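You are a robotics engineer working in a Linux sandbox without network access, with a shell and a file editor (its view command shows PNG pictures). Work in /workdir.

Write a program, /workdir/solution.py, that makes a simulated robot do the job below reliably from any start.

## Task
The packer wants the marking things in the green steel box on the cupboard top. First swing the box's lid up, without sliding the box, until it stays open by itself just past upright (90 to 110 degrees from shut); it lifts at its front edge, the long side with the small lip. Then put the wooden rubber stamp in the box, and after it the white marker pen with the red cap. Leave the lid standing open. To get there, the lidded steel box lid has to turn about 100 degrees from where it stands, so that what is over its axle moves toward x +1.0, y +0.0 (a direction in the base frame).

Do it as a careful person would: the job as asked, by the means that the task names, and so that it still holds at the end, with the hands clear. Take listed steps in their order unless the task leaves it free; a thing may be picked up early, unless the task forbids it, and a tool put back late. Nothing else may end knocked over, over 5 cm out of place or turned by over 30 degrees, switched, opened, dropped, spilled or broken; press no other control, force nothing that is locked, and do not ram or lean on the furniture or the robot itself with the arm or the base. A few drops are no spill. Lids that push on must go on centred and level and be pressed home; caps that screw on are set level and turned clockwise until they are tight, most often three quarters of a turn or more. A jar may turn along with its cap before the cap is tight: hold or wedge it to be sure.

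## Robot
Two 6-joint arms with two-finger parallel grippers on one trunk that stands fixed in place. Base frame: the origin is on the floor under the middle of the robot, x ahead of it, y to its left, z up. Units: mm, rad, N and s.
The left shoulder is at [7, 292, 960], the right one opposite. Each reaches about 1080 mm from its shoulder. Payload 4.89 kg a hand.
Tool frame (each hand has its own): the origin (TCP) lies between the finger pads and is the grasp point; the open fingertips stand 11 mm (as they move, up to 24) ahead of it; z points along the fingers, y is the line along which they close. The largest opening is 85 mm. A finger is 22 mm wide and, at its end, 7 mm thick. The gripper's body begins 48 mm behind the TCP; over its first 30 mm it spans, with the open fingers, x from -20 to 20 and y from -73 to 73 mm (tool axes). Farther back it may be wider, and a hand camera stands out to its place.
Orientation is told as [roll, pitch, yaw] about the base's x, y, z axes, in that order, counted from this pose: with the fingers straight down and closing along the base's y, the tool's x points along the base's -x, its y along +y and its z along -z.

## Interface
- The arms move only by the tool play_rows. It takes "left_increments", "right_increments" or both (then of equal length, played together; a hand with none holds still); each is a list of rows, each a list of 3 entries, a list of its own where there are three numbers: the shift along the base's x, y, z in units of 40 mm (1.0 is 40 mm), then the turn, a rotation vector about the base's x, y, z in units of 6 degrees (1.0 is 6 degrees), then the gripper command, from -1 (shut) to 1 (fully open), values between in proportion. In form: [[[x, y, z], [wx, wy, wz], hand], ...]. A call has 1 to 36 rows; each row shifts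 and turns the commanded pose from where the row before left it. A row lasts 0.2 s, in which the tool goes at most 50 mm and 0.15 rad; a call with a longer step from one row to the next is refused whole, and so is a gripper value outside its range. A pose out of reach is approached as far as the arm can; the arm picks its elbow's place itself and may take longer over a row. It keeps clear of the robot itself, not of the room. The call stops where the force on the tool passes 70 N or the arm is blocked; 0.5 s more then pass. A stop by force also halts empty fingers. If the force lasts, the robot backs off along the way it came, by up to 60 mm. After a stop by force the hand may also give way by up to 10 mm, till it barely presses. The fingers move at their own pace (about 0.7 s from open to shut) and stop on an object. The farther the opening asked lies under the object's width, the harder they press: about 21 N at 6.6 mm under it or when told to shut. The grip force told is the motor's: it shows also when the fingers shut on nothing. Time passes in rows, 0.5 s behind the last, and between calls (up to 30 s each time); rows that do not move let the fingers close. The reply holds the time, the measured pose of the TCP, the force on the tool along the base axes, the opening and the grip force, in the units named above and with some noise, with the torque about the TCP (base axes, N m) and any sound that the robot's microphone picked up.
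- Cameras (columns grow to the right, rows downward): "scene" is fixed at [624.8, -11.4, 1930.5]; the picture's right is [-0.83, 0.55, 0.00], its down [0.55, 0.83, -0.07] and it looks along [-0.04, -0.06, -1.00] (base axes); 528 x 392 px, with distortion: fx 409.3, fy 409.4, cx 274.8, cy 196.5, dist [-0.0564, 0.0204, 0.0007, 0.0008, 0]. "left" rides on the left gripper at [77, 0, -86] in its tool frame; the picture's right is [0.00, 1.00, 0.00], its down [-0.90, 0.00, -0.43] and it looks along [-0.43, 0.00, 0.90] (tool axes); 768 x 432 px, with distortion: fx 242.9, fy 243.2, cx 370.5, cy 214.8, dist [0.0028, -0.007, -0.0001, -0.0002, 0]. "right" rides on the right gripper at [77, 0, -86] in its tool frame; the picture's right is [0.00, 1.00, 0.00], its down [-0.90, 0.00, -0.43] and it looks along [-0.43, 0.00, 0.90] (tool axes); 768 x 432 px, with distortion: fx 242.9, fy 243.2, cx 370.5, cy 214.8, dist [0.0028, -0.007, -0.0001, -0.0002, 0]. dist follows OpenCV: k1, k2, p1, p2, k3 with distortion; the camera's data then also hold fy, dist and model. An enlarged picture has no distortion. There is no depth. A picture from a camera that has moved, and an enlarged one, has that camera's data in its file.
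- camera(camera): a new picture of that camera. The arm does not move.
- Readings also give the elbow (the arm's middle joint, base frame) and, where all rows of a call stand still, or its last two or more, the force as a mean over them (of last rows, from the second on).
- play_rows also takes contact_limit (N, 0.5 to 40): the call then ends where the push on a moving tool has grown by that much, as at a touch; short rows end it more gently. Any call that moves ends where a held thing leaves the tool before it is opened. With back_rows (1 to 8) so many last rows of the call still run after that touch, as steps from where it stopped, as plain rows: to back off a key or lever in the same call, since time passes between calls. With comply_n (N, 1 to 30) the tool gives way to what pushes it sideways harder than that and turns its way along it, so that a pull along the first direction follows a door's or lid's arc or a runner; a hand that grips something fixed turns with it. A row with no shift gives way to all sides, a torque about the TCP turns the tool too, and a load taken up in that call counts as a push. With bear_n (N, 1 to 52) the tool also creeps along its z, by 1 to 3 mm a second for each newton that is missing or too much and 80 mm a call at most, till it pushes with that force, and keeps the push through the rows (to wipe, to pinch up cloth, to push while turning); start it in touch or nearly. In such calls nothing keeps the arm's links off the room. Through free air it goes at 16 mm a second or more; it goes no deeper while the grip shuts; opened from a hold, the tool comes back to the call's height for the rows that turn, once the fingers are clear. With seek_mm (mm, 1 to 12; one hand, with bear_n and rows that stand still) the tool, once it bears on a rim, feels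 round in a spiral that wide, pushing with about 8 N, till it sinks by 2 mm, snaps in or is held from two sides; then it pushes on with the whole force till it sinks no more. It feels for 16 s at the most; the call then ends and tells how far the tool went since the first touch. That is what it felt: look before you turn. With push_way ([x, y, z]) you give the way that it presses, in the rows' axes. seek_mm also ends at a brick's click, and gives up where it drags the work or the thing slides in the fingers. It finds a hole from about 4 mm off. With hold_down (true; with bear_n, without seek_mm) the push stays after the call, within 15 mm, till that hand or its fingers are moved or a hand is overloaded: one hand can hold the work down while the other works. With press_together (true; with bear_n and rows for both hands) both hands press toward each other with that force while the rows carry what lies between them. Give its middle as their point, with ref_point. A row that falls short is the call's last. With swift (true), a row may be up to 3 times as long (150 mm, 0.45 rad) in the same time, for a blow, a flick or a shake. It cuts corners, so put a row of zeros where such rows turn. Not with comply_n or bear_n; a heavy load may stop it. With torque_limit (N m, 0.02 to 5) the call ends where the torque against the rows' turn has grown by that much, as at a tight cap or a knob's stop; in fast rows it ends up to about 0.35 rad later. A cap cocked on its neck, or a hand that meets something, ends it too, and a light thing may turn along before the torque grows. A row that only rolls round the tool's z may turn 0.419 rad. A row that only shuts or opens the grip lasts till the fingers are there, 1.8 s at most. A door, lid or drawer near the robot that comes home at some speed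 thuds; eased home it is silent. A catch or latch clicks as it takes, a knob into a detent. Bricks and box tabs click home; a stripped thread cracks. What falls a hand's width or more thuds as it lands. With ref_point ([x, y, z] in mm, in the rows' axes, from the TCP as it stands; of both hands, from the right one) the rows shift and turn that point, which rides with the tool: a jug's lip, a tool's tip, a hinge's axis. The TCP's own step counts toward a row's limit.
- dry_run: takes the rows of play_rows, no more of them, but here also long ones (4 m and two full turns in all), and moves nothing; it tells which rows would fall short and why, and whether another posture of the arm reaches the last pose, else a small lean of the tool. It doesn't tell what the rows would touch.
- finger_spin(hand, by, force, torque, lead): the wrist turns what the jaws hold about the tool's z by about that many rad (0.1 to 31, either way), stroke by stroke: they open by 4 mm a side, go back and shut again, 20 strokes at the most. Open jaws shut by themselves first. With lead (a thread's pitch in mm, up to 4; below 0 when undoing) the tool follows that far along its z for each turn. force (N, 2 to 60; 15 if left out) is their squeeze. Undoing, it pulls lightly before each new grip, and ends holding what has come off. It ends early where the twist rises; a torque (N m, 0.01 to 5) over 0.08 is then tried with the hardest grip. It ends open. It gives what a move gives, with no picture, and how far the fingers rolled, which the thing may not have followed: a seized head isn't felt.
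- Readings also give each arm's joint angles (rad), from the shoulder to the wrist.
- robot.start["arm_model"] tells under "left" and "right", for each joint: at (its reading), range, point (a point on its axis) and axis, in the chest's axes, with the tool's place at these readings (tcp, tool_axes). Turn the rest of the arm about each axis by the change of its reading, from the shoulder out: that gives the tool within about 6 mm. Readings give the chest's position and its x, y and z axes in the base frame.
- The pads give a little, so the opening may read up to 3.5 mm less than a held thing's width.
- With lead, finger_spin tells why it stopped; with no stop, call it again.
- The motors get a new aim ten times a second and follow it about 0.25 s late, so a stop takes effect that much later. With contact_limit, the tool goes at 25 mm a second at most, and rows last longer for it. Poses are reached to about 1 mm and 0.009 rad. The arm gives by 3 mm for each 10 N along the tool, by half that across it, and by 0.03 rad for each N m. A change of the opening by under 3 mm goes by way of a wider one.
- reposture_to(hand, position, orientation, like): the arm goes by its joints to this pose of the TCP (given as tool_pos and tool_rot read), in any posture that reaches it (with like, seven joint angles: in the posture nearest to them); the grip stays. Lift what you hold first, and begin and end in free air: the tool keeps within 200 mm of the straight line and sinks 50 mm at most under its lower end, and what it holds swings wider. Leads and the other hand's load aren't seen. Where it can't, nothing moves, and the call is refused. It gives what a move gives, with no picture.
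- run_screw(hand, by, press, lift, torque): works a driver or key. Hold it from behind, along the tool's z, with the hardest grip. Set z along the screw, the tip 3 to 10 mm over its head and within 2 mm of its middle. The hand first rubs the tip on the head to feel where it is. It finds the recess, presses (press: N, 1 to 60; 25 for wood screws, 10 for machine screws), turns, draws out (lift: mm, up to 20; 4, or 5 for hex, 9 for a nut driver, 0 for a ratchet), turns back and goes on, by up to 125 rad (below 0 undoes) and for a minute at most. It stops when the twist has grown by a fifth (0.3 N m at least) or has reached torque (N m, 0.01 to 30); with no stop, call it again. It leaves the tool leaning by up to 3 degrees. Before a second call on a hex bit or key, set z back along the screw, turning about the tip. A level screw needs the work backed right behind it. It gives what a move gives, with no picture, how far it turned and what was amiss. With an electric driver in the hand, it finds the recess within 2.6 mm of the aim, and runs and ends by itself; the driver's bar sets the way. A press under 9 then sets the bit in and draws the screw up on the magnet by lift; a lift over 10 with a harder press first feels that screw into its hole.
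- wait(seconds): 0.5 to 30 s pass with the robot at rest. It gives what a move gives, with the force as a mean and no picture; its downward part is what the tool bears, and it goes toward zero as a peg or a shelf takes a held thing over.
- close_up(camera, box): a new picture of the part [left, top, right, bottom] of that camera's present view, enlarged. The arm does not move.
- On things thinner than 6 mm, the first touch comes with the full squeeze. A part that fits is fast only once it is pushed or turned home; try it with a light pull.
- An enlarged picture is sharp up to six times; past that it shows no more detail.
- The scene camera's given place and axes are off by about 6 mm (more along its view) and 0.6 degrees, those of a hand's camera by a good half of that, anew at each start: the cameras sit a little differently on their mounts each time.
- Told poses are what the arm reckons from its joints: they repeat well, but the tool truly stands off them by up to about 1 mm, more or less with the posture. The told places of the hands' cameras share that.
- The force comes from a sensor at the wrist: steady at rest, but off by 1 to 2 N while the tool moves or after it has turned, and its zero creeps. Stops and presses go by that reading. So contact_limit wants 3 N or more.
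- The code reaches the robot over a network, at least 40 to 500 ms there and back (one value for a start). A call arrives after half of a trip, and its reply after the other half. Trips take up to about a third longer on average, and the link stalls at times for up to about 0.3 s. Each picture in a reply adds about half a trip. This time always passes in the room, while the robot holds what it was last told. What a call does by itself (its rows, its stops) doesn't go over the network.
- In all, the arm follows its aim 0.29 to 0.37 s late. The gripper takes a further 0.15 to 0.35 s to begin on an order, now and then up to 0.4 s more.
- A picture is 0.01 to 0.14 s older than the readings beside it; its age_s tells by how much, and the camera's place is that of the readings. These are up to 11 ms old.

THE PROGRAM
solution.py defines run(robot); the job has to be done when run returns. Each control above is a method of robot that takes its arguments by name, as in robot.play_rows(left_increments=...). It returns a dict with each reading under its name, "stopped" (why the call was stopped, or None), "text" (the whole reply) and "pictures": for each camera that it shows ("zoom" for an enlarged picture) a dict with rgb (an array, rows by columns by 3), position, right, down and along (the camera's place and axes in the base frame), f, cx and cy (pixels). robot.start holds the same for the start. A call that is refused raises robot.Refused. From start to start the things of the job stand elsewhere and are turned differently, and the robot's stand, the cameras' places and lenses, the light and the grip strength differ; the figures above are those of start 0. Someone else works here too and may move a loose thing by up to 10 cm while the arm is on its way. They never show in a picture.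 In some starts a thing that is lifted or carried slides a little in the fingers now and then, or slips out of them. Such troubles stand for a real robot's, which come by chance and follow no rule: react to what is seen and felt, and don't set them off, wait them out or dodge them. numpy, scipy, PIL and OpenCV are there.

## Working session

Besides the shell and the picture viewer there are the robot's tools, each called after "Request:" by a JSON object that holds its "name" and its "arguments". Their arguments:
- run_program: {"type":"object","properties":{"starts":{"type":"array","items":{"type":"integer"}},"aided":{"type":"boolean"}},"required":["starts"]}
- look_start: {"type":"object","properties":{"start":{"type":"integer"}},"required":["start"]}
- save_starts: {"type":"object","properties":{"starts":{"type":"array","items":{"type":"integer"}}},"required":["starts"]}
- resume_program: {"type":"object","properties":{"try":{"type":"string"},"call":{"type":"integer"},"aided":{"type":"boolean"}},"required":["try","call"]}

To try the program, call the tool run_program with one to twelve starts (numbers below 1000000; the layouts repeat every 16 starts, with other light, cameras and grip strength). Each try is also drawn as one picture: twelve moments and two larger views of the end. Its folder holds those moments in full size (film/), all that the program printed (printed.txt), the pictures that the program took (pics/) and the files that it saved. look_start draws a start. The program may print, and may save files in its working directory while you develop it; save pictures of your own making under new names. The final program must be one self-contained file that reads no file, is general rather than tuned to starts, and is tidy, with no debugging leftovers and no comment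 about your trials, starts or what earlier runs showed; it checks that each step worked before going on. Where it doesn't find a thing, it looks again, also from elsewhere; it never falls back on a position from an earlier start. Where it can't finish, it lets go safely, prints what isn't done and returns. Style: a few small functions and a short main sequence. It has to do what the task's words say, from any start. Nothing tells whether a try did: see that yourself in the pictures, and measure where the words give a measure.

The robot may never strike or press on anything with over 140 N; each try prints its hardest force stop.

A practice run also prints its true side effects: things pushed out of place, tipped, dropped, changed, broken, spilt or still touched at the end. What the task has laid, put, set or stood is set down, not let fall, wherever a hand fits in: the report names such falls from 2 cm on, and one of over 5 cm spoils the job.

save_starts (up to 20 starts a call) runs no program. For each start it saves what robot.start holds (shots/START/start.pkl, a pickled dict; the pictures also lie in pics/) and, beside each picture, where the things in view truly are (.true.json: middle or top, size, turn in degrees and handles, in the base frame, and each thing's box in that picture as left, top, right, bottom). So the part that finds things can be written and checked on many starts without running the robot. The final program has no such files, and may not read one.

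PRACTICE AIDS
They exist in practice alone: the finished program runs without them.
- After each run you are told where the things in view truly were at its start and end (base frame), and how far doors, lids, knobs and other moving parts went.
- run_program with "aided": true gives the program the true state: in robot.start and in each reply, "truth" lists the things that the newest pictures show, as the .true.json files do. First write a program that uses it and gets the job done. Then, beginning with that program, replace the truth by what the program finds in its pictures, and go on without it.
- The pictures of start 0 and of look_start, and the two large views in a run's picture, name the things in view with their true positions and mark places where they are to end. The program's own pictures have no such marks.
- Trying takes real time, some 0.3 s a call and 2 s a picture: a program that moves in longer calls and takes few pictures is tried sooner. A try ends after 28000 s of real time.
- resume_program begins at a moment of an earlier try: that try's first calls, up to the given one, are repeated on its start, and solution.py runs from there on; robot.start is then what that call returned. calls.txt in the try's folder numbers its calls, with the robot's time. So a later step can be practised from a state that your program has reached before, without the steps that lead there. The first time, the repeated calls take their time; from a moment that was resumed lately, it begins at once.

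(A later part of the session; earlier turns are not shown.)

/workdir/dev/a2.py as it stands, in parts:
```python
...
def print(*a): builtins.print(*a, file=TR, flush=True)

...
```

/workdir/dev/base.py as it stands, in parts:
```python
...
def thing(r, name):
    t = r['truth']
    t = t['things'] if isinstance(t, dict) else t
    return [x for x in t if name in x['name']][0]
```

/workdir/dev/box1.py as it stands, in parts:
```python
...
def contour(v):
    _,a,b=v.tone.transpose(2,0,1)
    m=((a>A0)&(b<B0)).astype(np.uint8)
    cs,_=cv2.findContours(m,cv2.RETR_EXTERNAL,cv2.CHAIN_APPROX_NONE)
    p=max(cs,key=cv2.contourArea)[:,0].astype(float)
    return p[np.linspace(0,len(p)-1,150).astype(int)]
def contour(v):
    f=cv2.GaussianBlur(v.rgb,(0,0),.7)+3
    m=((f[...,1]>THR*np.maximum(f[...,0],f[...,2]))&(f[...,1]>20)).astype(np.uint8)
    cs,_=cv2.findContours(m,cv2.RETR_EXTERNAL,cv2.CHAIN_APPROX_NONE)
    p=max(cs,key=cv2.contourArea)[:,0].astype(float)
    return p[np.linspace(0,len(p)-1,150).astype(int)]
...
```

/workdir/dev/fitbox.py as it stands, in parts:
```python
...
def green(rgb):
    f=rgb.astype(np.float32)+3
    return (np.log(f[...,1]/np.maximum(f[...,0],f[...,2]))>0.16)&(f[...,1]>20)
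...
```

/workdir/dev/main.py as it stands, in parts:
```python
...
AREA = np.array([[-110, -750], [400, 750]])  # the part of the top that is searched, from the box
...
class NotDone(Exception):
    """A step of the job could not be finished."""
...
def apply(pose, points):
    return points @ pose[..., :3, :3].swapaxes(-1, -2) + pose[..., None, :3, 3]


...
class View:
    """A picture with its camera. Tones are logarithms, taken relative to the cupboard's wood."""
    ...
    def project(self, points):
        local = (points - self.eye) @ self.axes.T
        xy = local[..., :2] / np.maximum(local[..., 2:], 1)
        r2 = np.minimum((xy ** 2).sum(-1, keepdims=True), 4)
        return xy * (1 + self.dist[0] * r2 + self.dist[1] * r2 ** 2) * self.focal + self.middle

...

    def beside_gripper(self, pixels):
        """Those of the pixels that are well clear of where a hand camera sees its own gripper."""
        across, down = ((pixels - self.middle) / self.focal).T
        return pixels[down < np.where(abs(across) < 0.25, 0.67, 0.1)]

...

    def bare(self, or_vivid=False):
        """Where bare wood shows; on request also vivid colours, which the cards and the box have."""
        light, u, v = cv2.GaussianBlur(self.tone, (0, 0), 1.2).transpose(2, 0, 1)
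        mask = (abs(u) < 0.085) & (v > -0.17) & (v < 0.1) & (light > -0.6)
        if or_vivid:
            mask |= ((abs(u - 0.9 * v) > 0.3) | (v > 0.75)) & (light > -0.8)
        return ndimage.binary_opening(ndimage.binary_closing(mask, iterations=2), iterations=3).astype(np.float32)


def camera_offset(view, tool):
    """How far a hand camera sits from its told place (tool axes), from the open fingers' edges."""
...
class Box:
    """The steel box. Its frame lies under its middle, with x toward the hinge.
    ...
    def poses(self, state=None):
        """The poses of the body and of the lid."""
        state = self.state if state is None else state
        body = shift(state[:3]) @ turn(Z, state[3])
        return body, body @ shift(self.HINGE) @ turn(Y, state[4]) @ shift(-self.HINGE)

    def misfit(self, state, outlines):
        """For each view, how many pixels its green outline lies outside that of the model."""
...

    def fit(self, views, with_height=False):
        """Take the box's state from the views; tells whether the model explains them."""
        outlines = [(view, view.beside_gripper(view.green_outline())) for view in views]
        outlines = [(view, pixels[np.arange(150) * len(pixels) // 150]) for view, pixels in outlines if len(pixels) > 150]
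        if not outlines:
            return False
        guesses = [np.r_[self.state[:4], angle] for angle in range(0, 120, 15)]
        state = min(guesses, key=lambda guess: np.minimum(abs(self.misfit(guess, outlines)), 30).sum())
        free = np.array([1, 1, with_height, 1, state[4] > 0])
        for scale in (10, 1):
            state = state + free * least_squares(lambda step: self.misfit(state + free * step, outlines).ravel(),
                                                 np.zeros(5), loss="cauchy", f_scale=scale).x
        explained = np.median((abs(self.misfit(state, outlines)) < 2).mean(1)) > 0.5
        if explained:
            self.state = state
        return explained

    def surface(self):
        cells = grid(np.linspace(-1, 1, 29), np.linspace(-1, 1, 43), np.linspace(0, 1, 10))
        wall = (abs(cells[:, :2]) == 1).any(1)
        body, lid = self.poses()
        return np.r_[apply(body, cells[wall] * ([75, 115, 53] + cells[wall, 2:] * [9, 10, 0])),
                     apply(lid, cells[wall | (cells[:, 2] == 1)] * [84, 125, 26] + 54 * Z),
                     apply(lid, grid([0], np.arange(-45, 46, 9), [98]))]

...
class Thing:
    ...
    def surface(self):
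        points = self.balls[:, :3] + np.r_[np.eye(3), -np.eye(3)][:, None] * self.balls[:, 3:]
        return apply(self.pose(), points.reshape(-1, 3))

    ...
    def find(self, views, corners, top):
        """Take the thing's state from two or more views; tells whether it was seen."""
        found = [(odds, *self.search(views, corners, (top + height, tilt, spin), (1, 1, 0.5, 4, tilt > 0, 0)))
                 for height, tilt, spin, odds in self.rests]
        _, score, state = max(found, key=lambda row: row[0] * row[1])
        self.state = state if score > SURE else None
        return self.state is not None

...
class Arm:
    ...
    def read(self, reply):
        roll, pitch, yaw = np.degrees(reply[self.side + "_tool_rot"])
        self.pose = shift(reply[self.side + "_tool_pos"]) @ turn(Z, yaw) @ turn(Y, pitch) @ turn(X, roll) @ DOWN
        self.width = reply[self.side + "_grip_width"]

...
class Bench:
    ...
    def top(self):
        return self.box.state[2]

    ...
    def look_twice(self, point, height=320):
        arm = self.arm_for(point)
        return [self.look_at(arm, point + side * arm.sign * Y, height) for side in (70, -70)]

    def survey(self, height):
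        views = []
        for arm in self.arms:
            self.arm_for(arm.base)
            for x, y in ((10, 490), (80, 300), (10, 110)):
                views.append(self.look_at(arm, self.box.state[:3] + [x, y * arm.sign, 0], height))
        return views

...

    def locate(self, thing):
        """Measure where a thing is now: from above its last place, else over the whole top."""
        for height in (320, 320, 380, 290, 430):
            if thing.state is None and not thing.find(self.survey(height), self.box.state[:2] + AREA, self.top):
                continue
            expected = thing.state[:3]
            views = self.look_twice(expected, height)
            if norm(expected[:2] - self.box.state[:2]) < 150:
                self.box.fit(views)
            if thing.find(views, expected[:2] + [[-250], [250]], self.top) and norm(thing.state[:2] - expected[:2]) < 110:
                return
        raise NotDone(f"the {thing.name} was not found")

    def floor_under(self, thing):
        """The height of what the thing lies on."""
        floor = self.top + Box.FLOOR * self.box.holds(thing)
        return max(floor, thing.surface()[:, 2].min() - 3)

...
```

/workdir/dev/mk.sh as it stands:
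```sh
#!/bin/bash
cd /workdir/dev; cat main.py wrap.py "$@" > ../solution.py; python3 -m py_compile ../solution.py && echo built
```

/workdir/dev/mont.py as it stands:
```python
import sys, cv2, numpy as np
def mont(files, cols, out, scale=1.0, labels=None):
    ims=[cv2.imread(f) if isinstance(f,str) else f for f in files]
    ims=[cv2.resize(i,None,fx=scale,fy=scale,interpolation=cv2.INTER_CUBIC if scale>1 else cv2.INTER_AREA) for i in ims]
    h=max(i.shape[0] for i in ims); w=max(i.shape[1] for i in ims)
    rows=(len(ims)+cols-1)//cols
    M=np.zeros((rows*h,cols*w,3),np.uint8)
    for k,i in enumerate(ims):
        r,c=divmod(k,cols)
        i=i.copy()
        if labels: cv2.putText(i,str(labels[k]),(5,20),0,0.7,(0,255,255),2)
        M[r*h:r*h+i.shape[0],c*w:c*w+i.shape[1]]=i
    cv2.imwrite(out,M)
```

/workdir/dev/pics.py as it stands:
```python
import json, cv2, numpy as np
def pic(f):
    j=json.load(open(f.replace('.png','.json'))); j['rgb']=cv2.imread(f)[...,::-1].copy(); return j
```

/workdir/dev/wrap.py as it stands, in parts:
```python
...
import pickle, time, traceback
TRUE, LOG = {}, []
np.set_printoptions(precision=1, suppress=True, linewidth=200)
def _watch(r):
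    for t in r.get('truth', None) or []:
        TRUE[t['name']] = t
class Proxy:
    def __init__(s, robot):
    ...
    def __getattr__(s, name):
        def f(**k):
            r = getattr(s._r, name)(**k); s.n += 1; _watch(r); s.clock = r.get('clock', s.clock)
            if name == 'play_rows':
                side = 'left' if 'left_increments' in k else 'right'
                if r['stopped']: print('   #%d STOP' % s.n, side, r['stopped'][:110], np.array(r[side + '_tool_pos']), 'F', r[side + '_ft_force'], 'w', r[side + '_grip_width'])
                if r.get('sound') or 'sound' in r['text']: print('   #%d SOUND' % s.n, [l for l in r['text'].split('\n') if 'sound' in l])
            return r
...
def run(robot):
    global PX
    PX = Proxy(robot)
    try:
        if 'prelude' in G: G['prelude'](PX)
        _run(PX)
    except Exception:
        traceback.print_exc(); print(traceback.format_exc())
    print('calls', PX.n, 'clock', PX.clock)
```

View /workdir/dev/m0.png

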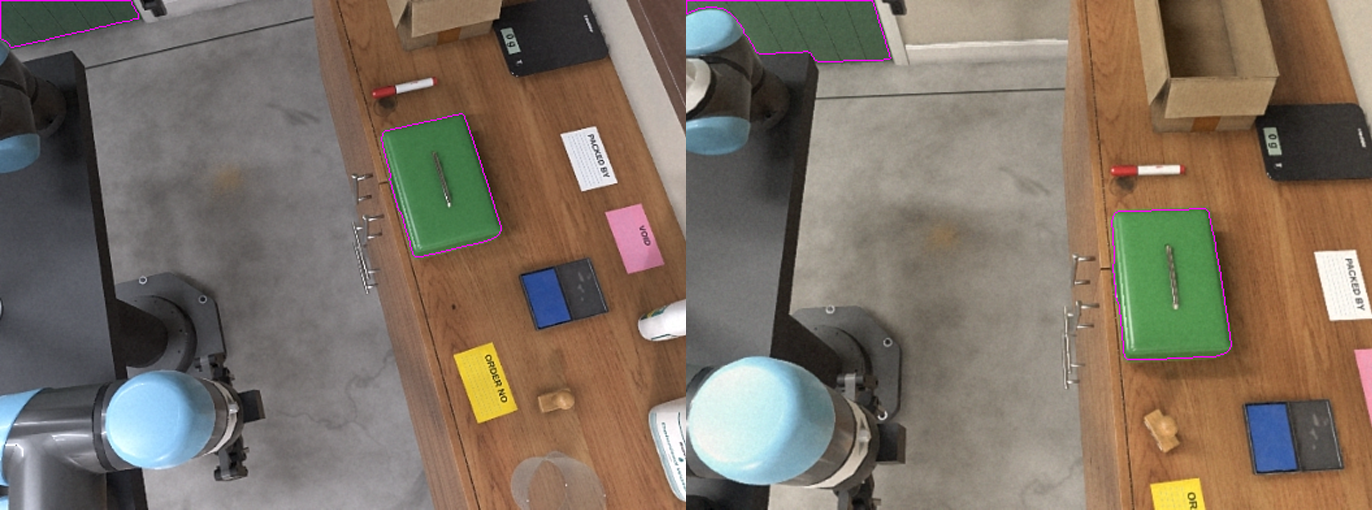

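```bash
cd /workdir/dev && python3 - <<'EOF'
from main import *; from pics import *; import glob, pickle
# vividness of green patches over all saved pictures
res=[]
files=sorted(glob.glob('/workdir/shots/*/pics/*.png'))+sorted(glob.glob('/workdir/runs/015*/pics/*.png'))
for f in files:
    rgb=cv2.GaussianBlur(cv2.imread(f)[...,::-1].astype(np.float32),(0,0),0.8)+2
    r,g,b=rgb.transpose(2,0,1); ratio=g/np.maximum(r,b)
    lab,n=ndimage.label((ratio>1.12)&(g>20))
    ar=np.bincount(lab.ravel())
    for k in np.nonzero(ar>700)[0]:
        if k: res.append((np.median(ratio[lab==k]),np.percentile(ratio[lab==k],80),ar[k],f))
res.sort()
m=np.array([r[0] for r in res])
print(np.histogram(m,np.arange(1.1,2.5,0.05)))
for r in res:
    if 1.25<r[0]<1.5: print('%.2f %.2f %d %s'%r)
EOF
```

```text
(array([  1,  17,  48,  64,   2,   0,   2,   5,  16,  23,  62, 116, 192,
        86,  14,   1,   0,   0,   0,   0,   0,   0,   0,   0,   0,   0,
         0]), array([1.1 , 1.15, 1.2 , 1.25, 1.3 , 1.35, 1.4 , 1.45, 1.5 , 1.55, 1.6 ,
       1.65, 1.7 , 1.75, 1.8 , 1.85, 1.9 , 1.95, 2.  , 2.05, 2.1 , 2.15,
       2.2 , 2.25, 2.3 , 2.35, 2.4 , 2.45]))
1.25 1.26 1989 /workdir/shots/43/pics/000_right.png
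1.25 1.27 1546 /workdir/shots/2/pics/000_right.png
1.25 1.27 3295 /workdir/shots/31/pics/000_left.png
1.25 1.27 1280 /workdir/shots/42/pics/000_right.png
1.25 1.27 2627 /workdir/shots/33/pics/000_left.png
1.25 1.28 2293 /workdir/runs/015_start4/pics/000_scene.png
1.25 1.28 2293 /workdir/shots/4/pics/000_scene.png
1.26 1.26 5603 /workdir/shots/12/pics/000_left.png
1.26 1.26 6472 /workdir/shots/0/pics/000_left.png
1.26 1.27 1729 /workdir/shots/53/pics/000_right.png
1.26 1.28 948 /workdir/runs/015_start30/pics/003_scene.png
1.26 1.28 1448 /workdir/shots/19/pics/000_left.png
1.26 1.27 7002 /workdir/shots/50/pics/000_left.png
1.26 1.28 2147 /workdir/shots/16/pics/000_right.png
1.26 1.28 2365 /workdir/shots/11/pics/000_left.png
1.26 1.27 1554 /workdir/shots/38/pics/000_left.png
1.26 1.28 3168 /workdir/shots/51/pics/000_right.png
1.26 1.27 8231 /workdir/runs/015_start4/pics/000_left.png
1.26 1.27 8231 /workdir/shots/4/pics/000_left.png
1.26 1.27 6673 /workdir/shots/49/pics/000_left.png
1.26 1.27 1730 /workdir/shots/41/pics/000_left.png
1.26 1.28 4087 /workdir/shots/36/pics/000_right.png
1.26 1.27 3709 /workdir/shots/55/pics/000_left.png
1.26 1.29 3097 /workdir/runs/015_start30/pics/000_left.png
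1.26 1.29 3097 /workdir/shots/30/pics/000_left.png
1.27 1.29 6081 /workdir/shots/17/pics/000_left.png
1.27 1.28 3669 /workdir/shots/36/pics/000_left.png
1.27 1.28 2179 /workdir/runs/015_start28/pics/000_right.png
1.27 1.28 2179 /workdir/shots/28/pics/000_right.png
1.27 1.28 1051 /workdir/shots/39/pics/000_left.png
1.27 1.29 847 /workdir/shots/50/pics/000_right.png
1.27 1.28 3379 /workdir/shots/35/pics/000_right.png
1.27 1.29 5079 /workdir/runs/015_start4/pics/003_scene.png
1.27 1.28 4950 /workdir/shots/3/pics/000_right.png
1.27 1.28 3009 /workdir/shots/46/pics/000_left.png
1.27 1.29 4916 /workdir/shots/20/pics/000_right.png
1.27 1.28 5419 /workdir/shots/43/pics/000_left.png
1.27 1.29 2985 /workdir/shots/15/pics/000_left.png
1.27 1.29 3251 /workdir/shots/55/pics/000_right.png
1.28 1.29 4590 /workdir/shots/51/pics/000_left.png
1.28 1.30 1476 /workdir/runs/015_start30/pics/000_right.png
1.28 1.30 1476 /workdir/shots/30/pics/000_right.png
1.28 1.30 744 /workdir/runs/015_start13/pics/000_right.png
1.28 1.30 744 /workdir/shots/13/pics/000_right.png
1.28 1.31 2026 /workdir/shots/1/pics/000_right.png
1.28 1.29 2595 /workdir/shots/33/pics/000_right.png
1.28 1.29 3380 /workdir/shots/12/pics/000_right.png
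1.28 1.30 4923 /workdir/shots/7/pics/000_left.png
1.28 1.31 1783 /workdir/shots/48/pics/000_right.png
1.28 1.29 4851 /workdir/shots/3/pics/000_left.png
1.28 1.29 1953 /workdir/shots/49/pics/000_right.png
1.28 1.31 1602 /workdir/shots/40/pics/000_right.png
1.28 1.29 1048 /workdir/shots/45/pics/000_right.png
1.28 1.30 1601 /workdir/shots/8/pics/000_right.png
1.28 1.29 3971 /workdir/shots/10/pics/000_left.png
1.29 1.31 1101 /workdir/shots/41/pics/000_right.png
1.29 1.31 3290 /workdir/shots/38/pics/000_right.png
1.29 1.30 2500 /workdir/runs/015_start6/pics/000_right.png
1.29 1.30 2500 /workdir/shots/6/pics/000_right.png
1.29 1.30 7119 /workdir/shots/2/pics/000_left.png
1.29 1.30 3310 /workdir/shots/7/pics/000_right.png
1.29 1.31 2097 /workdir/shots/52/pics/000_right.png
1.30 1.32 2778 /workdir/shots/1/pics/000_left.png
1.30 1.31 2923 /workdir/shots/26/pics/000_left.png
1.31 1.33 2459 /workdir/runs/015_start6/pics/000_left.png
1.31 1.33 2459 /workdir/shots/6/pics/000_left.png
1.42 1.56 2006 /workdir/runs/015_start4/pics/025_left.png
1.44 1.50 1464 /workdir/runs/015_start24/pics/054_right.png
1.46 1.61 2456 /workdir/runs/015_start4/pics/048_left.png
1.47 1.55 14663 /workdir/runs/015_start24/pics/005_left.png
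1.48 1.71 1159 /workdir/runs/015_start23/pics/021_left.png
1.49 1.66 7404 /workdir/runs/015_start23/pics/026_left.png
1.50 1.68 45079 /workdir/runs/015_start24/pics/079_left.png
```

```bash
cd /workdir/dev && python3 - <<'EOF'
s=open('main.py').read()
def rep(a,b):
    global s
    assert s.count(a)==1,(s.count(a),a)
    s=s.replace(a,b)
a=s.index('    def beside_gripper('); b=s.index('    def bare(')
s=s[:a]+'''    def unobstructed(self, pixels):
        """Those of the pixels that are clear of the picture's border and of a hand camera's own gripper."""
        across, down = ((pixels - self.middle) / self.focal).T
        inside = ((pixels > 1) & (pixels < np.subtract(self.rgb.shape[1::-1], 2))).all(1)
        return pixels[inside & (down < np.where(abs(across) < 0.25, 0.67, 0.1))]

    def green_outline(self):
        """The pixels on the outline of the large patches of vivid green."""
        r, g, b = self.rgb.transpose(2, 0, 1)
        greenness = g / np.maximum(r, b) * (g > 20)
        patches, _ = ndimage.label(greenness > 1.12)
        vivid = np.bincount(patches.ravel(), greenness.ravel() > 1.45)
        mask = (vivid > max(600, 0.2 * vivid.max()))[patches]
        contours, _ = cv2.findContours(mask.astype(np.uint8), cv2.RETR_EXTERNAL, cv2.CHAIN_APPROX_NONE)
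        return np.concatenate([np.empty((0, 2))] + [contour[:, 0] for contour in contours])

'''+s[b:]
rep('view.beside_gripper(','view.unobstructed(')
open('main.py','w').write(s)
EOF
cat >> pics.py <<'EOF'
import glob, main
def tool_of(p):
    a=np.radians(25.5); M=np.array([[0,1,0],[-np.cos(a),0,-np.sin(a)],[-np.sin(a),0,np.cos(a)]]).T
    R=np.array([p['right'],p['down'],p['along']]).T@M.T
    T=np.eye(4); T[:3,:3]=R; T[:3,3]=np.array(p['position'])-R@[77,0,-86]; return T
def views(run):
    out={}; cal={}
    for f in sorted(glob.glob('/workdir/runs/%s/pics/*.png'%run)):
        n,side=f.split('/')[-1][:-4].split('_')
        if side=='scene' or n=='000': continue
        p=pic(f); T=tool_of(p)
        v=main.View(p,cal[side][0] if side in cal else None)
        if side not in cal: cal[side]=(v.wood,main.camera_offset(v,T))
        v.eye+=T[:3,:3]@cal[side][1]; v.bgr=p['rgb'][...,::-1].copy(); v.name=n+side[0]; v.tool=T; out[int(n)]=v
    return out
def drawbox(v,box):
    im=v.bgr.copy(); body,lid=box.poses()
    o=v.unobstructed(v.green_outline()).astype(int); im[o[:,1],o[:,0]]=(255,0,255)
    for part in (main.apply(body,box.BODY),main.apply(lid,box.LID),main.apply(lid,box.LIP)):
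        h=cv2.convexHull((v.project(part)*16).astype(np.int32)); cv2.polylines(im,[h],True,(0,255,255),1,cv2.LINE_AA,4)
    return im
EOF
python3 - <<'EOF'
from main import *; from pics import *; from mont import mont
V=views('015_start6'); K=sorted(V); print(K[:10])
vs=[V[K[6]],V[K[7]]]
b=Box([798.5,-0.9,849.2]); print(b.fit(vs),b.state)
for v in vs: print(v.eye, np.degrees(np.arccos(-v.tool[2,2])))
mont([drawbox(v,b)[:330,130:640] for v in vs],2,'m0.png',1.5)
EOF
```

```text
[5, 8, 10, 14, 17, 19, 22, 24, 28, 31]
True [ 7.99367484e+02  4.20360452e-01  8.49200000e+02 -1.48601163e-01
  0.00000000e+00]
[ 707.38966624 -116.20918828 1169.6928478 ] 20.012943423604558
[ 707.28881733   24.19333185 1168.19821069] 19.910644798697316
```

View /workdir/dev/m0.png

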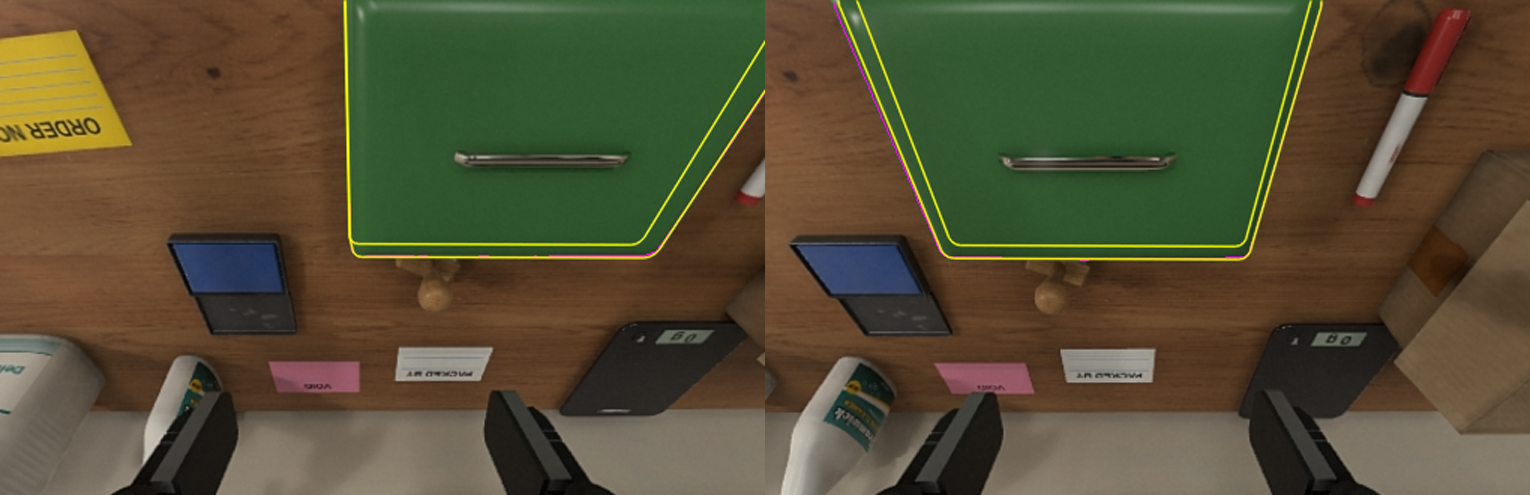

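```bash
cd /workdir/dev && python3 - <<'EOF'
s=open('main.py').read()
def rep(a,b):
    global s
    assert s.count(a)==1,(s.count(a),a)
    s=s.replace(a,b)
a=s.index('    def fit('); b=s.index('    def surface(self):\n        cells')
s=s[:a]+'''    def fit(self, views, with_height=False, with_lid=True):
        """Take the box's state from the views; tells whether the model explains them."""
        outlines = [(view, view.unobstructed(view.green_outline())) for view in views]
        outlines = [(view, pixels[np.arange(150) * len(pixels) // 150]) for view, pixels in outlines if len(pixels) > 150]
        if not outlines:
            return False
        guesses = [np.r_[self.state[:4], angle] for angle in range(0, 120, 15)] if with_lid else [self.state]
        state = min(guesses, key=lambda guess: np.minimum(abs(self.misfit(guess, outlines)), 30).sum())
        free = np.array([1, 1, with_height, 1, with_lid and state[4] > 0])
        for scale in (10, 1):
            state = state + free * least_squares(lambda step: self.misfit(state + free * step, outlines).ravel(),
                                                 np.zeros(5), loss="cauchy", f_scale=scale).x
        plausible = (abs(state - self.state) < [150, 150, 50, 45, 120]).all()
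        explained = plausible and np.median((abs(self.misfit(state, outlines)) < 2).mean(1)) > 0.5
        if explained:
            self.state = state
        return explained

'''+s[b:]
a=s.index('    def locate('); b=s.index('    def floor_under')
s=s[:a]+'''    def look_near(self, thing):
        """Measure a thing from above its last place; tells whether it was seen."""
        expected = thing.state[:3]
        views = self.look_twice(expected)
        if norm(expected[:2] - self.box.state[:2]) < 150:
            self.box.fit(views, with_lid=False)
        return thing.find(views, expected[:2] + [[-250], [250]], self.top)

    def locate(self, thing):
        """Measure where a thing is now: near its last place, else over the whole top."""
        if thing.state is not None and self.look_near(thing):
            return
        for height in (380, 300, 430, 340):
            if thing.find(self.survey(height), self.box.state[:2] + AREA, self.top):
                return
        raise NotDone(f"the {thing.name} was not found")

'''+s[b:]
open('main.py','w').write(s)
w=open('wrap.py').read()
w=w.replace("TRUE, LOG = {}, []\n","TRUE, LOG = {}, []\n_out = open('dev.txt', 'w')\nimport builtins\ndef print(*a):\n    builtins.print(*a, file=_out, flush=True)\n")
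w=w.replace("    print('calls', PX.n","    print('END', {k: (t['centre'], t.get('tilt')) for k, t in TRUE.items()})\n    print('calls', PX.n")
w=w.replace("r['stopped'][:110]","r['stopped'][:75]")
open('wrap.py','w').write(w)
EOF
./mk.sh; cat > sm.py <<'EOF'
import sys,glob,re
for d in sorted(glob.glob('/workdir/runs/%s_start*'%sys.argv[1]),key=lambda d:int(d.split('start')[-1])):
    t=open(d+'/dev.txt').read(); L=t.split('\n')
    ev=[]
    for l in L:
        if 'picked False' in l: ev.append('nopick')
        if 'slipped' in l: ev.append('SLIP-'+l.split()[1])
        if ' None None' in l and 'find' in l: ev.append('nofind')
        if 'box False' in l: ev.append('nobox')
        if 'SOUND' in l: ev.append('sound')
        if 'Traceback' in l: ev.append('CRASH')
        if l.startswith('Stopped'): ev.append(l[:60])
        if 'STOP' in l and 'as much as' not in l and 'force on the tool changed' not in l: ev.append('stop:'+l.split('):')[-1][:30])
    lids=[float(re.findall(r'[-\d.]+',l.split(']')[0])[-1]) for l in L if ' box True' in l]
    print(d.split('/')[-1],'ok' if 'Done: check' in t else 'FAIL','picks',t.count('picked True'),'swings',t.count('swung'),'lid',lids[-1:] ,L[-2],*ev)
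EOF
```

```text
built
```

Request:
{"name": "run_program", "arguments": {"starts": [23,4,22,32,33,34,35,36,37,39,40,41], "aided": true}}

```text
start 23: the program crashed; ended at 182 s after 93 calls; force stops 0; side effects: none; picture: runs/016_start23/film.png
truly, at the start (base frame, mm): lidded steel box lid middle [848.0, 0.0, 926.0], turned to -0.0 degrees (shut 0.0, open 105.0); rubber stamp middle [949.0, -431.0, 889.0], turned -180.0 degrees; marker pen middle [850.0, 240.0, 859.0], turned -180.0 degrees
truly, at the end (base frame, mm): lidded steel box lid middle [980.0, 0.0, 984.0], turned to 105.0 degrees (shut 0.0, open 105.0); rubber stamp middle [869.0, -82.0, 893.0], turned -180.0 degrees; cash box top [850.0, 0.0, 854.0], turned -90.0 degrees; marker pen middle [852.0, 50.0, 864.0], turned -136.0 degrees
truly, parts that move: lidded steel box lid turns from 0 (shut) to 105 (open) degrees: -0 at the start, -0 to 105 on the way, 105 at the end; kitchen scale tare button slides from 0 (shut) to 2 (open) mm: -0 at the start, -0 to -0 on the way, -0 at the end; right packing cupboard door turns from 0 (shut) to 108 (open) degrees: 0 at the start, 0 to 0 on the way, 0 at the end; left packing cupboard door turns from 0 (shut) to 108 (open) degrees: 0 at the start, 0 to 0 on the way, 0 at the end; spray bottle trigger turns from 0 (shut) to 20 (open) degrees: -0 at the start, -0 to -0 on the way, -0 at the end
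solution.py:827: RuntimeWarning: invalid value encountered in arccos
  return '%s hd %.0f lean %.0f' % (p[:3, 3], np.degrees(heading(p)), np.degrees(np.arccos(-p[2, 2])))
Traceback (most recent call last):
  File "solution.py", line 846, in run
    print('END', {k: (t['centre'], t.get('tilt')) for k, t in TRUE.items()})
                      ~^^^^^^^^^^
KeyError: 'centre'

start 4: the program crashed; ended at 173 s after 83 calls; force stops 0; side effects: none; picture: runs/016_start4/film.png
truly, at the start (base frame, mm): lidded steel box lid middle [848.0, -50.0, 926.0], turned to -0.0 degrees (shut 0.0, open 105.0); rubber stamp middle [820.0, -281.0, 889.0], turned -64.0 degrees; marker pen middle [850.0, 190.0, 859.0], turned 180.0 degrees
truly, at the end (base frame, mm): lidded steel box lid middle [980.0, -50.0, 984.0], turned to 105.0 degrees (shut 0.0, open 105.0); rubber stamp middle [829.0, -112.0, 893.0], turned -64.0 degrees; cash box top [850.0, -50.0, 854.0], turned -90.0 degrees; marker pen middle [817.0, 1.0, 863.0], turned -62.0 degrees
truly, parts that move: lidded steel box lid turns from 0 (shut) to 105 (open) degrees: -0 at the start, -0 to 105 on the way, 105 at the end; kitchen scale tare button slides from 0 (shut) to 2 (open) mm: -0 at the start, -0 to -0 on the way, -0 at the end; right packing cupboard door turns from 0 (shut) to 108 (open) degrees: 0 at the start, 0 to 0 on the way, 0 at the end; left packing cupboard door turns from 0 (shut) to 108 (open) degrees: 0 at the start, 0 to 0 on the way, 0 at the end
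Traceback (most recent call last):
  File "solution.py", line 846, in run
    print('END', {k: (t['centre'], t.get('tilt')) for k, t in TRUE.items()})
                      ~^^^^^^^^^^
KeyError: 'centre'

start 22: the program crashed; ended at 232 s after 106 calls; force stops 0; side effects: marker is still touched; picture: runs/016_start22/film.png
truly, at the start (base frame, mm): lidded steel box lid middle [798.0, 0.0, 926.0], turned to -0.0 degrees (shut 0.0, open 105.0); rubber stamp middle [936.0, -45.0, 889.0], turned -114.0 degrees; marker pen middle [800.0, 240.0, 859.0], turned 180.0 degrees
truly, at the end (base frame, mm): lidded steel box lid middle [930.0, 0.0, 984.0], turned to 105.0 degrees (shut 0.0, open 105.0); rubber stamp middle [822.0, -60.0, 893.0], turned -84.0 degrees; cash box top [800.0, 0.0, 854.0], turned -90.0 degrees; marker pen middle [794.0, 147.0, 858.0], turned 175.0 degrees; lidded steel box middle [800.0, 0.0, 876.0], turned -90.0 degrees; kitchen scale tare button middle [1044.0, 232.0, 869.0], slid to -0.0 (shut 0.0, open 2.0); left packing cupboard door middle [707.0, 423.0, 665.0], turned to 0.0 degrees (shut 0.0, open 108.0); open cardboard box middle [915.0, 508.0, 930.0], turned -90.0 degrees; kitchen scale middle [1130.0, 287.0, 859.0], turned -90.0 degrees; packing card middle [1120.0, 0.0, 851.0], turned -90.0 degrees
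truly, parts that move: lidded steel box lid turns from 0 (shut) to 105 (open) degrees: -0 at the start, -0 to 105 on the way, 105 at the end; kitchen scale tare button slides from 0 (shut) to 2 (open) mm: -0 at the start, -0 to -0 on the way, -0 at the end; right packing cupboard door turns from 0 (shut) to 108 (open) degrees: 0 at the start, 0 to 0 on the way, 0 at the end; spray bottle trigger turns from 0 (shut) to 20 (open) degrees: -0 at the start, -0 to -0 on the way, -0 at the end; left packing cupboard door turns from 0 (shut) to 108 (open) degrees: 0 at the start, 0 to 0 on the way, 0 at the end
Traceback (most recent call last):
  File "solution.py", line 843, in run
    _run(PX)
    ~~~~^^^^
  File "solution.py", line 774, in run
    steps[0][1]()
    ~~~~~~~~~~~^^
  File "solution.py", line 770, in <lambda>
    ("put the marker in the box", lambda: put_in_box(bench, bench.marker)),
                                          ~~~~~~~~~~^^^^^^^^^^^^^^^^^^^^^
  File "solution.py", line 755, in put_in_box
    bring(bench, thing, bench.box.holds, np.r_[inside, bench.free_spots], penalties)
    ~~~~~^^^^^^^^^^^^^^^^^^^^^^^^^^^^^^^^^^^^^^^^^^^^^^^^^^^^^^^^^^^^^^^^^^^^^^^^^^^
  File "solution.py", line 684, in bring
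    set_down(bench, arm, thing, spots, penalties)
    ~~~~~~~~^^^^^^^^^^^^^^^^^^^^^^^^^^^^^^^^^^^^^
  File "solution.py", line 814, in new
    t0 = time.process_time(); r = old(*a, **k); after(r, time.process_time() - t0, *a, **k); return r
                                  ~~~^^^^^^^^^
  File "solution.py", line 664, in set_down
    arrived = arm.move(*plan_route(bench, arm, thing, balls, goal), step=20)
                        ~~~~~~~~~~^^^^^^^^^^^^^^^^^^^^^^^^^^^^^^^^
  File "solution.py", line 814, in new
    t0 = time.process_time(); r = old(*a, **k); after(r, time.process_time() - t0, *a, **k); return r
                                                ~~~~~^^^^^^^^^^^^^^^^^^^^^^^^^^^^^^^^^^^^^^
  File "solution.py", line 831, in <lambda>
    _patch(G, 'plan_route', lambda r, t, b, *a: print('#%d' % PX.n, 'ROUTE', len(r), 'top z %.0f' % max(p[2, 3] - b.top for p in r), '%.1fs' % t))
                                                                                                    ~~~^^^^^^^^^^^^^^^^^^^^^^^^^^^^
ValueError: max() iterable argument is empty
Traceback (most recent call last):
  File "solution.py", line 846, in run
    print('END', {k: (t['centre'], t.get('tilt')) for k, t in TRUE.items()})
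                      ~^^^^^^^^^^
KeyError: 'centre'

start 32: the program crashed; ended at 166 s after 83 calls; force stops 0; side effects: none; picture: runs/016_start32/film.png
truly, at the start (base frame, mm): lidded steel box lid middle [798.0, -50.0, 926.0], turned to -0.0 degrees (shut 0.0, open 105.0); rubber stamp middle [853.0, -327.0, 889.0], turned -103.0 degrees; marker pen middle [800.0, 190.0, 859.0], turned 180.0 degrees
truly, at the end (base frame, mm): lidded steel box lid middle [930.0, -50.0, 984.0], turned to 105.0 degrees (shut 0.0, open 105.0); rubber stamp middle [819.0, -111.0, 893.0], turned -103.0 degrees; cash box top [800.0, -50.0, 854.0], turned -90.0 degrees; marker pen middle [802.0, 1.0, 863.0], turned -136.0 degrees
truly, parts that move: lidded steel box lid turns from 0 (shut) to 105 (open) degrees: -0 at the start, -0 to 105 on the way, 105 at the end; kitchen scale tare button slides from 0 (shut) to 2 (open) mm: -0 at the start, -0 to -0 on the way, -0 at the end; spray bottle trigger turns from 0 (shut) to 20 (open) degrees: -0 at the start, -0 to -0 on the way, -0 at the end; right packing cupboard door turns from 0 (shut) to 108 (open) degrees: 0 at the start, 0 to 0 on the way, 0 at the end; left packing cupboard door turns from 0 (shut) to 108 (open) degrees: 0 at the start, 0 to 0 on the way, 0 at the end
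solution.py:827: RuntimeWarning: invalid value encountered in arccos
  return '%s hd %.0f lean %.0f' % (p[:3, 3], np.degrees(heading(p)), np.degrees(np.arccos(-p[2, 2])))
Traceback (most recent call last):
  File "solution.py", line 846, in run
    print('END', {k: (t['centre'], t.get('tilt')) for k, t in TRUE.items()})
                      ~^^^^^^^^^^
KeyError: 'centre'

start 33: the program crashed; ended at 166 s after 83 calls; force stops 0; side effects: none; picture: runs/016_start33/film.png
truly, at the start (base frame, mm): lidded steel box lid middle [798.0, 0.0, 926.0], turned to -0.0 degrees (shut 0.0, open 105.0); rubber stamp middle [764.0, -188.0, 889.0], turned -176.0 degrees; marker pen middle [800.0, 240.0, 859.0], turned -180.0 degrees
truly, at the end (base frame, mm): lidded steel box lid middle [930.0, 0.0, 984.0], turned to 105.0 degrees (shut 0.0, open 105.0); rubber stamp middle [779.0, -72.0, 893.0], turned -176.0 degrees; cash box top [800.0, 0.0, 854.0], turned -90.0 degrees; marker pen middle [799.0, 54.0, 863.0], turned -135.0 degrees
truly, parts that move: lidded steel box lid turns from 0 (shut) to 105 (open) degrees: -0 at the start, -0 to 105 on the way, 105 at the end; kitchen scale tare button slides from 0 (shut) to 2 (open) mm: -0 at the start, -0 to -0 on the way, -0 at the end; right packing cupboard door turns from 0 (shut) to 108 (open) degrees: 0 at the start, 0 to 0 on the way, 0 at the end; left packing cupboard door turns from 0 (shut) to 108 (open) degrees: 0 at the start, 0 to 0 on the way, 0 at the end
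Traceback (most recent call last):
  File "solution.py", line 846, in run
    print('END', {k: (t['centre'], t.get('tilt')) for k, t in TRUE.items()})
                      ~^^^^^^^^^^
KeyError: 'centre'

start 34: the program crashed; ended at 215 s after 83 calls; force stops 0; side effects: none; picture: runs/016_start34/film.png
truly, at the start (base frame, mm): lidded steel box lid middle [798.0, -50.0, 926.0], turned to -0.0 degrees (shut 0.0, open 105.0); rubber stamp middle [865.0, -329.0, 889.0], turned -92.0 degrees; marker pen middle [800.0, 190.0, 859.0], turned 180.0 degrees
truly, at the end (base frame, mm): lidded steel box lid middle [930.0, -50.0, 984.0], turned to 105.0 degrees (shut 0.0, open 105.0); rubber stamp middle [817.0, -110.0, 893.0], turned -92.0 degrees; cash box top [800.0, -50.0, 854.0], turned -90.0 degrees; marker pen middle [799.0, 0.0, 863.0], turned -134.0 degrees
truly, parts that move: lidded steel box lid turns from 0 (shut) to 105 (open) degrees: -0 at the start, -0 to 105 on the way, 105 at the end; kitchen scale tare button slides from 0 (shut) to 2 (open) mm: -0 at the start, -0 to -0 on the way, -0 at the end; right packing cupboard door turns from 0 (shut) to 108 (open) degrees: 0 at the start, 0 to 0 on the way, 0 at the end; left packing cupboard door turns from 0 (shut) to 108 (open) degrees: 0 at the start, 0 to 0 on the way, 0 at the end
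solution.py:827: RuntimeWarning: invalid value encountered in arccos
  return '%s hd %.0f lean %.0f' % (p[:3, 3], np.degrees(heading(p)), np.degrees(np.arccos(-p[2, 2])))
Traceback (most recent call last):
  File "solution.py", line 846, in run
    print('END', {k: (t['centre'], t.get('tilt')) for k, t in TRUE.items()})
                      ~^^^^^^^^^^
KeyError: 'centre'

start 35: the program crashed; ended at 207 s after 86 calls; force stops 0; side effects: none; picture: runs/016_start35/film.png
truly, at the start (base frame, mm): lidded steel box lid middle [848.0, 50.0, 926.0], turned to -0.0 degrees (shut 0.0, open 105.0); rubber stamp middle [826.0, -153.0, 889.0], turned -157.0 degrees; marker pen middle [850.0, 290.0, 859.0], turned 180.0 degrees
truly, at the end (base frame, mm): lidded steel box lid middle [980.0, 50.0, 984.0], turned to 105.0 degrees (shut 0.0, open 105.0); rubber stamp middle [820.0, -29.0, 893.0], turned -172.0 degrees; cash box top [850.0, 50.0, 854.0], turned -90.0 degrees; marker pen middle [852.0, 101.0, 863.0], turned -136.0 degrees
truly, parts that move: lidded steel box lid turns from 0 (shut) to 105 (open) degrees: -0 at the start, -0 to 105 on the way, 105 at the end; kitchen scale tare button slides from 0 (shut) to 2 (open) mm: -0 at the start, -0 to -0 on the way, -0 at the end; right packing cupboard door turns from 0 (shut) to 108 (open) degrees: 0 at the start, 0 to 0 on the way, 0 at the end; left packing cupboard door turns from 0 (shut) to 108 (open) degrees: 0 at the start, 0 to 0 on the way, 0 at the end
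Traceback (most recent call last):
  File "solution.py", line 846, in run
    print('END', {k: (t['centre'], t.get('tilt')) for k, t in TRUE.items()})
                      ~^^^^^^^^^^
KeyError: 'centre'

start 36: the program crashed; ended at 179 s after 83 calls; force stops 0; side effects: none; picture: runs/016_start36/film.png
truly, at the start (base frame, mm): lidded steel box lid middle [848.0, -50.0, 926.0], turned to -0.0 degrees (shut 0.0, open 105.0); rubber stamp middle [820.0, -281.0, 889.0], turned -64.0 degrees; marker pen middle [850.0, 190.0, 859.0], turned -180.0 degrees
truly, at the end (base frame, mm): lidded steel box lid middle [980.0, -50.0, 984.0], turned to 105.0 degrees (shut 0.0, open 105.0); rubber stamp middle [831.0, -108.0, 893.0], turned -63.0 degrees; cash box top [850.0, -50.0, 854.0], turned -90.0 degrees; marker pen middle [822.0, -1.0, 863.0], turned 119.0 degrees
truly, parts that move: lidded steel box lid turns from 0 (shut) to 105 (open) degrees: -0 at the start, -0 to 105 on the way, 105 at the end; kitchen scale tare button slides from 0 (shut) to 2 (open) mm: -0 at the start, -0 to -0 on the way, -0 at the end; right packing cupboard door turns from 0 (shut) to 108 (open) degrees: 0 at the start, 0 to 0 on the way, 0 at the end; left packing cupboard door turns from 0 (shut) to 108 (open) degrees: 0 at the start, 0 to 0 on the way, 0 at the end
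solution.py:827: RuntimeWarning: invalid value encountered in arccos
  return '%s hd %.0f lean %.0f' % (p[:3, 3], np.degrees(heading(p)), np.degrees(np.arccos(-p[2, 2])))
Traceback (most recent call last):
  File "solution.py", line 846, in run
    print('END', {k: (t['centre'], t.get('tilt')) for k, t in TRUE.items()})
                      ~^^^^^^^^^^
KeyError: 'centre'

start 37: the program crashed; ended at 200 s after 86 calls; force stops 0; side effects: none; picture: runs/016_start37/film.png
truly, at the start (base frame, mm): lidded steel box lid middle [748.0, 50.0, 926.0], turned to -0.0 degrees (shut 0.0, open 105.0); rubber stamp middle [802.0, -155.0, 889.0], turned 35.0 degrees; marker pen middle [750.0, 290.0, 859.0], turned -180.0 degrees
truly, at the end (base frame, mm): lidded steel box lid middle [880.0, 50.0, 984.0], turned to 105.0 degrees (shut 0.0, open 105.0); rubber stamp middle [771.0, -20.0, 893.0], turned 35.0 degrees; cash box top [750.0, 50.0, 854.0], turned -90.0 degrees; marker pen middle [751.0, 102.0, 863.0], turned -137.0 degrees; order card middle [738.0, -320.0, 851.0], turned -86.0 degrees
truly, parts that move: lidded steel box lid turns from 0 (shut) to 105 (open) degrees: -0 at the start, -0 to 105 on the way, 105 at the end; kitchen scale tare button slides from 0 (shut) to 2 (open) mm: -0 at the start, -0 to -0 on the way, -0 at the end; right packing cupboard door turns from 0 (shut) to 108 (open) degrees: 0 at the start, 0 to 0 on the way, 0 at the end; spray bottle trigger turns from 0 (shut) to 20 (open) degrees: -0 at the start, -0 to -0 on the way, -0 at the end; left packing cupboard door turns from 0 (shut) to 108 (open) degrees: 0 at the start, 0 to 0 on the way, 0 at the end
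Traceback (most recent call last):
  File "solution.py", line 846, in run
    print('END', {k: (t['centre'], t.get('tilt')) for k, t in TRUE.items()})
                      ~^^^^^^^^^^
KeyError: 'centre'

start 39: the program crashed; ended at 195 s after 86 calls; force stops 0; side effects: none; picture: runs/016_start39/film.png
truly, at the start (base frame, mm): lidded steel box lid middle [848.0, 0.0, 926.0], turned to -0.0 degrees (shut 0.0, open 105.0); rubber stamp middle [949.0, -431.0, 889.0], turned -180.0 degrees; marker pen middle [850.0, 240.0, 859.0], turned -180.0 degrees
truly, at the end (base frame, mm): lidded steel box lid middle [980.0, 0.0, 984.0], turned to 105.0 degrees (shut 0.0, open 105.0); rubber stamp middle [859.0, -78.0, 893.0], turned -180.0 degrees; cash box top [850.0, 0.0, 854.0], turned -90.0 degrees; marker pen middle [852.0, 61.0, 863.0], turned 148.0 degrees
truly, parts that move: lidded steel box lid turns from 0 (shut) to 105 (open) degrees: -0 at the start, -0 to 105 on the way, 105 at the end; kitchen scale tare button slides from 0 (shut) to 2 (open) mm: -0 at the start, -0 to -0 on the way, -0 at the end; right packing cupboard door turns from 0 (shut) to 108 (open) degrees: 0 at the start, 0 to 0 on the way, 0 at the end; spray bottle trigger turns from 0 (shut) to 20 (open) degrees: -0 at the start, -0 to -0 on the way, -0 at the end; left packing cupboard door turns from 0 (shut) to 108 (open) degrees: 0 at the start, 0 to 0 on the way, 0 at the end
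Traceback (most recent call last):
  File "solution.py", line 846, in run
    print('END', {k: (t['centre'], t.get('tilt')) for k, t in TRUE.items()})
                      ~^^^^^^^^^^
KeyError: 'centre'

start 40: the program crashed; ended at 219 s after 113 calls; force stops 0; side effects: none; picture: runs/016_start40/film.png
truly, at the start (base frame, mm): lidded steel box lid middle [798.0, -50.0, 926.0], turned to -0.0 degrees (shut 0.0, open 105.0); rubber stamp middle [957.0, -422.0, 889.0], turned -20.0 degrees; marker pen middle [800.0, 190.0, 859.0], turned 180.0 degrees
truly, at the end (base frame, mm): lidded steel box lid middle [930.0, -50.0, 984.0], turned to 105.0 degrees (shut 0.0, open 105.0); rubber stamp middle [820.0, -119.0, 893.0], turned -20.0 degrees; cash box top [800.0, -50.0, 854.0], turned -90.0 degrees; marker pen middle [800.0, 3.0, 863.0], turned -135.0 degrees
truly, parts that move: lidded steel box lid turns from 0 (shut) to 105 (open) degrees: -0 at the start, -0 to 105 on the way, 105 at the end; kitchen scale tare button slides from 0 (shut) to 2 (open) mm: -0 at the start, -0 to -0 on the way, -0 at the end; right packing cupboard door turns from 0 (shut) to 108 (open) degrees: 0 at the start, 0 to 0 on the way, 0 at the end; left packing cupboard door turns from 0 (shut) to 108 (open) degrees: 0 at the start, 0 to 0 on the way, 0 at the end
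Traceback (most recent call last):
  File "solution.py", line 846, in run
    print('END', {k: (t['centre'], t.get('tilt')) for k, t in TRUE.items()})
                      ~^^^^^^^^^^
KeyError: 'centre'

start 41: the program crashed; ended at 169 s after 84 calls; force stops 0; side effects: none; picture: runs/016_start41/film.png
truly, at the start (base frame, mm): lidded steel box lid middle [798.0, 0.0, 926.0], turned to -0.0 degrees (shut 0.0, open 105.0); rubber stamp middle [837.0, -178.0, 889.0], turned 159.0 degrees; marker pen middle [800.0, 240.0, 859.0], turned 180.0 degrees
truly, at the end (base frame, mm): lidded steel box lid middle [930.0, 0.0, 984.0], turned to 105.0 degrees (shut 0.0, open 105.0); rubber stamp middle [820.0, -72.0, 893.0], turned 158.0 degrees; cash box top [800.0, 0.0, 854.0], turned -90.0 degrees; marker pen middle [800.0, 51.0, 863.0], turned -137.0 degrees
truly, parts that move: lidded steel box lid turns from 0 (shut) to 105 (open) degrees: -0 at the start, -0 to 105 on the way, 105 at the end; kitchen scale tare button slides from 0 (shut) to 2 (open) mm: -0 at the start, -0 to -0 on the way, -0 at the end; right packing cupboard door turns from 0 (shut) to 108 (open) degrees: 0 at the start, 0 to 0 on the way, 0 at the end; spray bottle trigger turns from 0 (shut) to 20 (open) degrees: -0 at the start, -0 to -0 on the way, -0 at the end; left packing cupboard door turns from 0 (shut) to 108 (open) degrees: 0 at the start, 0 to 0 on the way, 0 at the end
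Traceback (most recent call last):
  File "solution.py", line 846, in run
    print('END', {k: (t['centre'], t.get('tilt')) for k, t in TRUE.items()})
                      ~^^^^^^^^^^
KeyError: 'centre'
```

```bash
cd /workdir/dev && sed -i "s/(t\['centre'\], t.get('tilt')) for k, t in TRUE.items()/(t.get('centre'), t.get('tilt')) for k, t in TRUE.items() if 'stamp' in k or 'marker' in k/; s/np.arccos(-p\[2, 2\])/np.arccos(min(1, -p[2, 2]))/; s/max(p\[2, 3\] - b.top for p in r)/max([0] + [p[2, 3] - b.top for p in r])/" wrap.py && python3 sm.py 016 | cut -c1-150; sed -n '/put the stamp/,/Traceback/p' ../runs/016_start22/dev.txt | cut -c1-220; python3 - <<'EOF'
from mont import mont
import glob
g=sorted(glob.glob('/workdir/runs/016_start22/pics/*.png'))[-6:]
mont(g,3,'m0.png',0.66,[x[-13:-4] for x in g])
EOF
```

```text
016_start4 ok picks 2 swings 1 lid [103.9] Done: check the result
016_start22 FAIL picks 3 swings 1 lid [105.8]  nofind nopick CRASH
016_start23 ok picks 2 swings 1 lid [105.6] Done: check the result nopick
016_start32 ok picks 2 swings 1 lid [105.4] Done: check the result
016_start33 ok picks 2 swings 1 lid [105.8] Done: check the result
016_start34 ok picks 2 swings 1 lid [106.0] Done: check the result
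016_start35 ok picks 2 swings 1 lid [104.1] Done: check the result
016_start36 ok picks 2 swings 1 lid [104.6] Done: check the result
016_start37 ok picks 2 swings 1 lid [105.7] Done: check the result
016_start39 ok picks 2 swings 1 lid [105.7] Done: check the result
016_start40 ok picks 2 swings 1 lid [104.4] Done: check the result nobox nobox
016_start41 ok picks 2 swings 1 lid [105.5] Done: check the result
Done: put the stamp in the box
#91 find marker pen [0.61, 0.29, 0.56] [740.3 237.1 860.5 178.4  90.    0. ] err [-1.3 -4.5  1.5] true [800. 240. 859.] tilt 0 yaw 180.0 
#91 GRASP left [798.2 235.5 877. ] hd -2 lean 0 open (np.float64(51.0),) 0.1s
#93 recheck marker pen [0.59] [ 739.8  239.5  860.5 -182.    90.     0. ] err [-1.8 -2.6  1.5] true [800. 240. 859.] tilt 0 yaw 180.0 [-0.5  2.4  0. ]
#95 recheck marker pen [0.43] [ 733.9  155.1  860.5 -181.5   90.     0. ] err [-1.6  0.6  2.5] true [794. 153. 858.] tilt 145 yaw 179.0 [ -5.8 -84.4   0. ]
#95 picked False width 51.3 [797.8 236.7 877.3] hd -2 lean 0
#101 find marker pen [0.65, 0.29, 0.53] [732.1 152.9 860.5 178.2  90.    0. ] err [-3.4 -2.   2.5] true [794. 153. 858.] tilt 145 yaw 179.0 
#101 GRASP left [733.1 157.4 880. ] hd -14 lean 52 open (np.float64(29.0),) 0.2s
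#103 recheck marker pen [0.49] [733.3 154.2 860.5 178.9  90.    0. ] err [-2.2  0.1  2.5] true [794. 153. 858.] tilt 145 yaw 179.0 [1.3 1.4 0. ]
#105 recheck marker pen [0.18] [733.3 154.2 860.5 178.9  90.    0. ] err [-2.2  0.1  2.5] true [794. 153. 858.] tilt 145 yaw 179.0 [0. 0. 0.]
#106 picked True width 18.3 [733.1 158.1 879.6] hd -14 lean 52
#106 PLACE [721.4 181.3 881.4] hd -14 lean 52 1.3s
Traceback (most recent call last):
```

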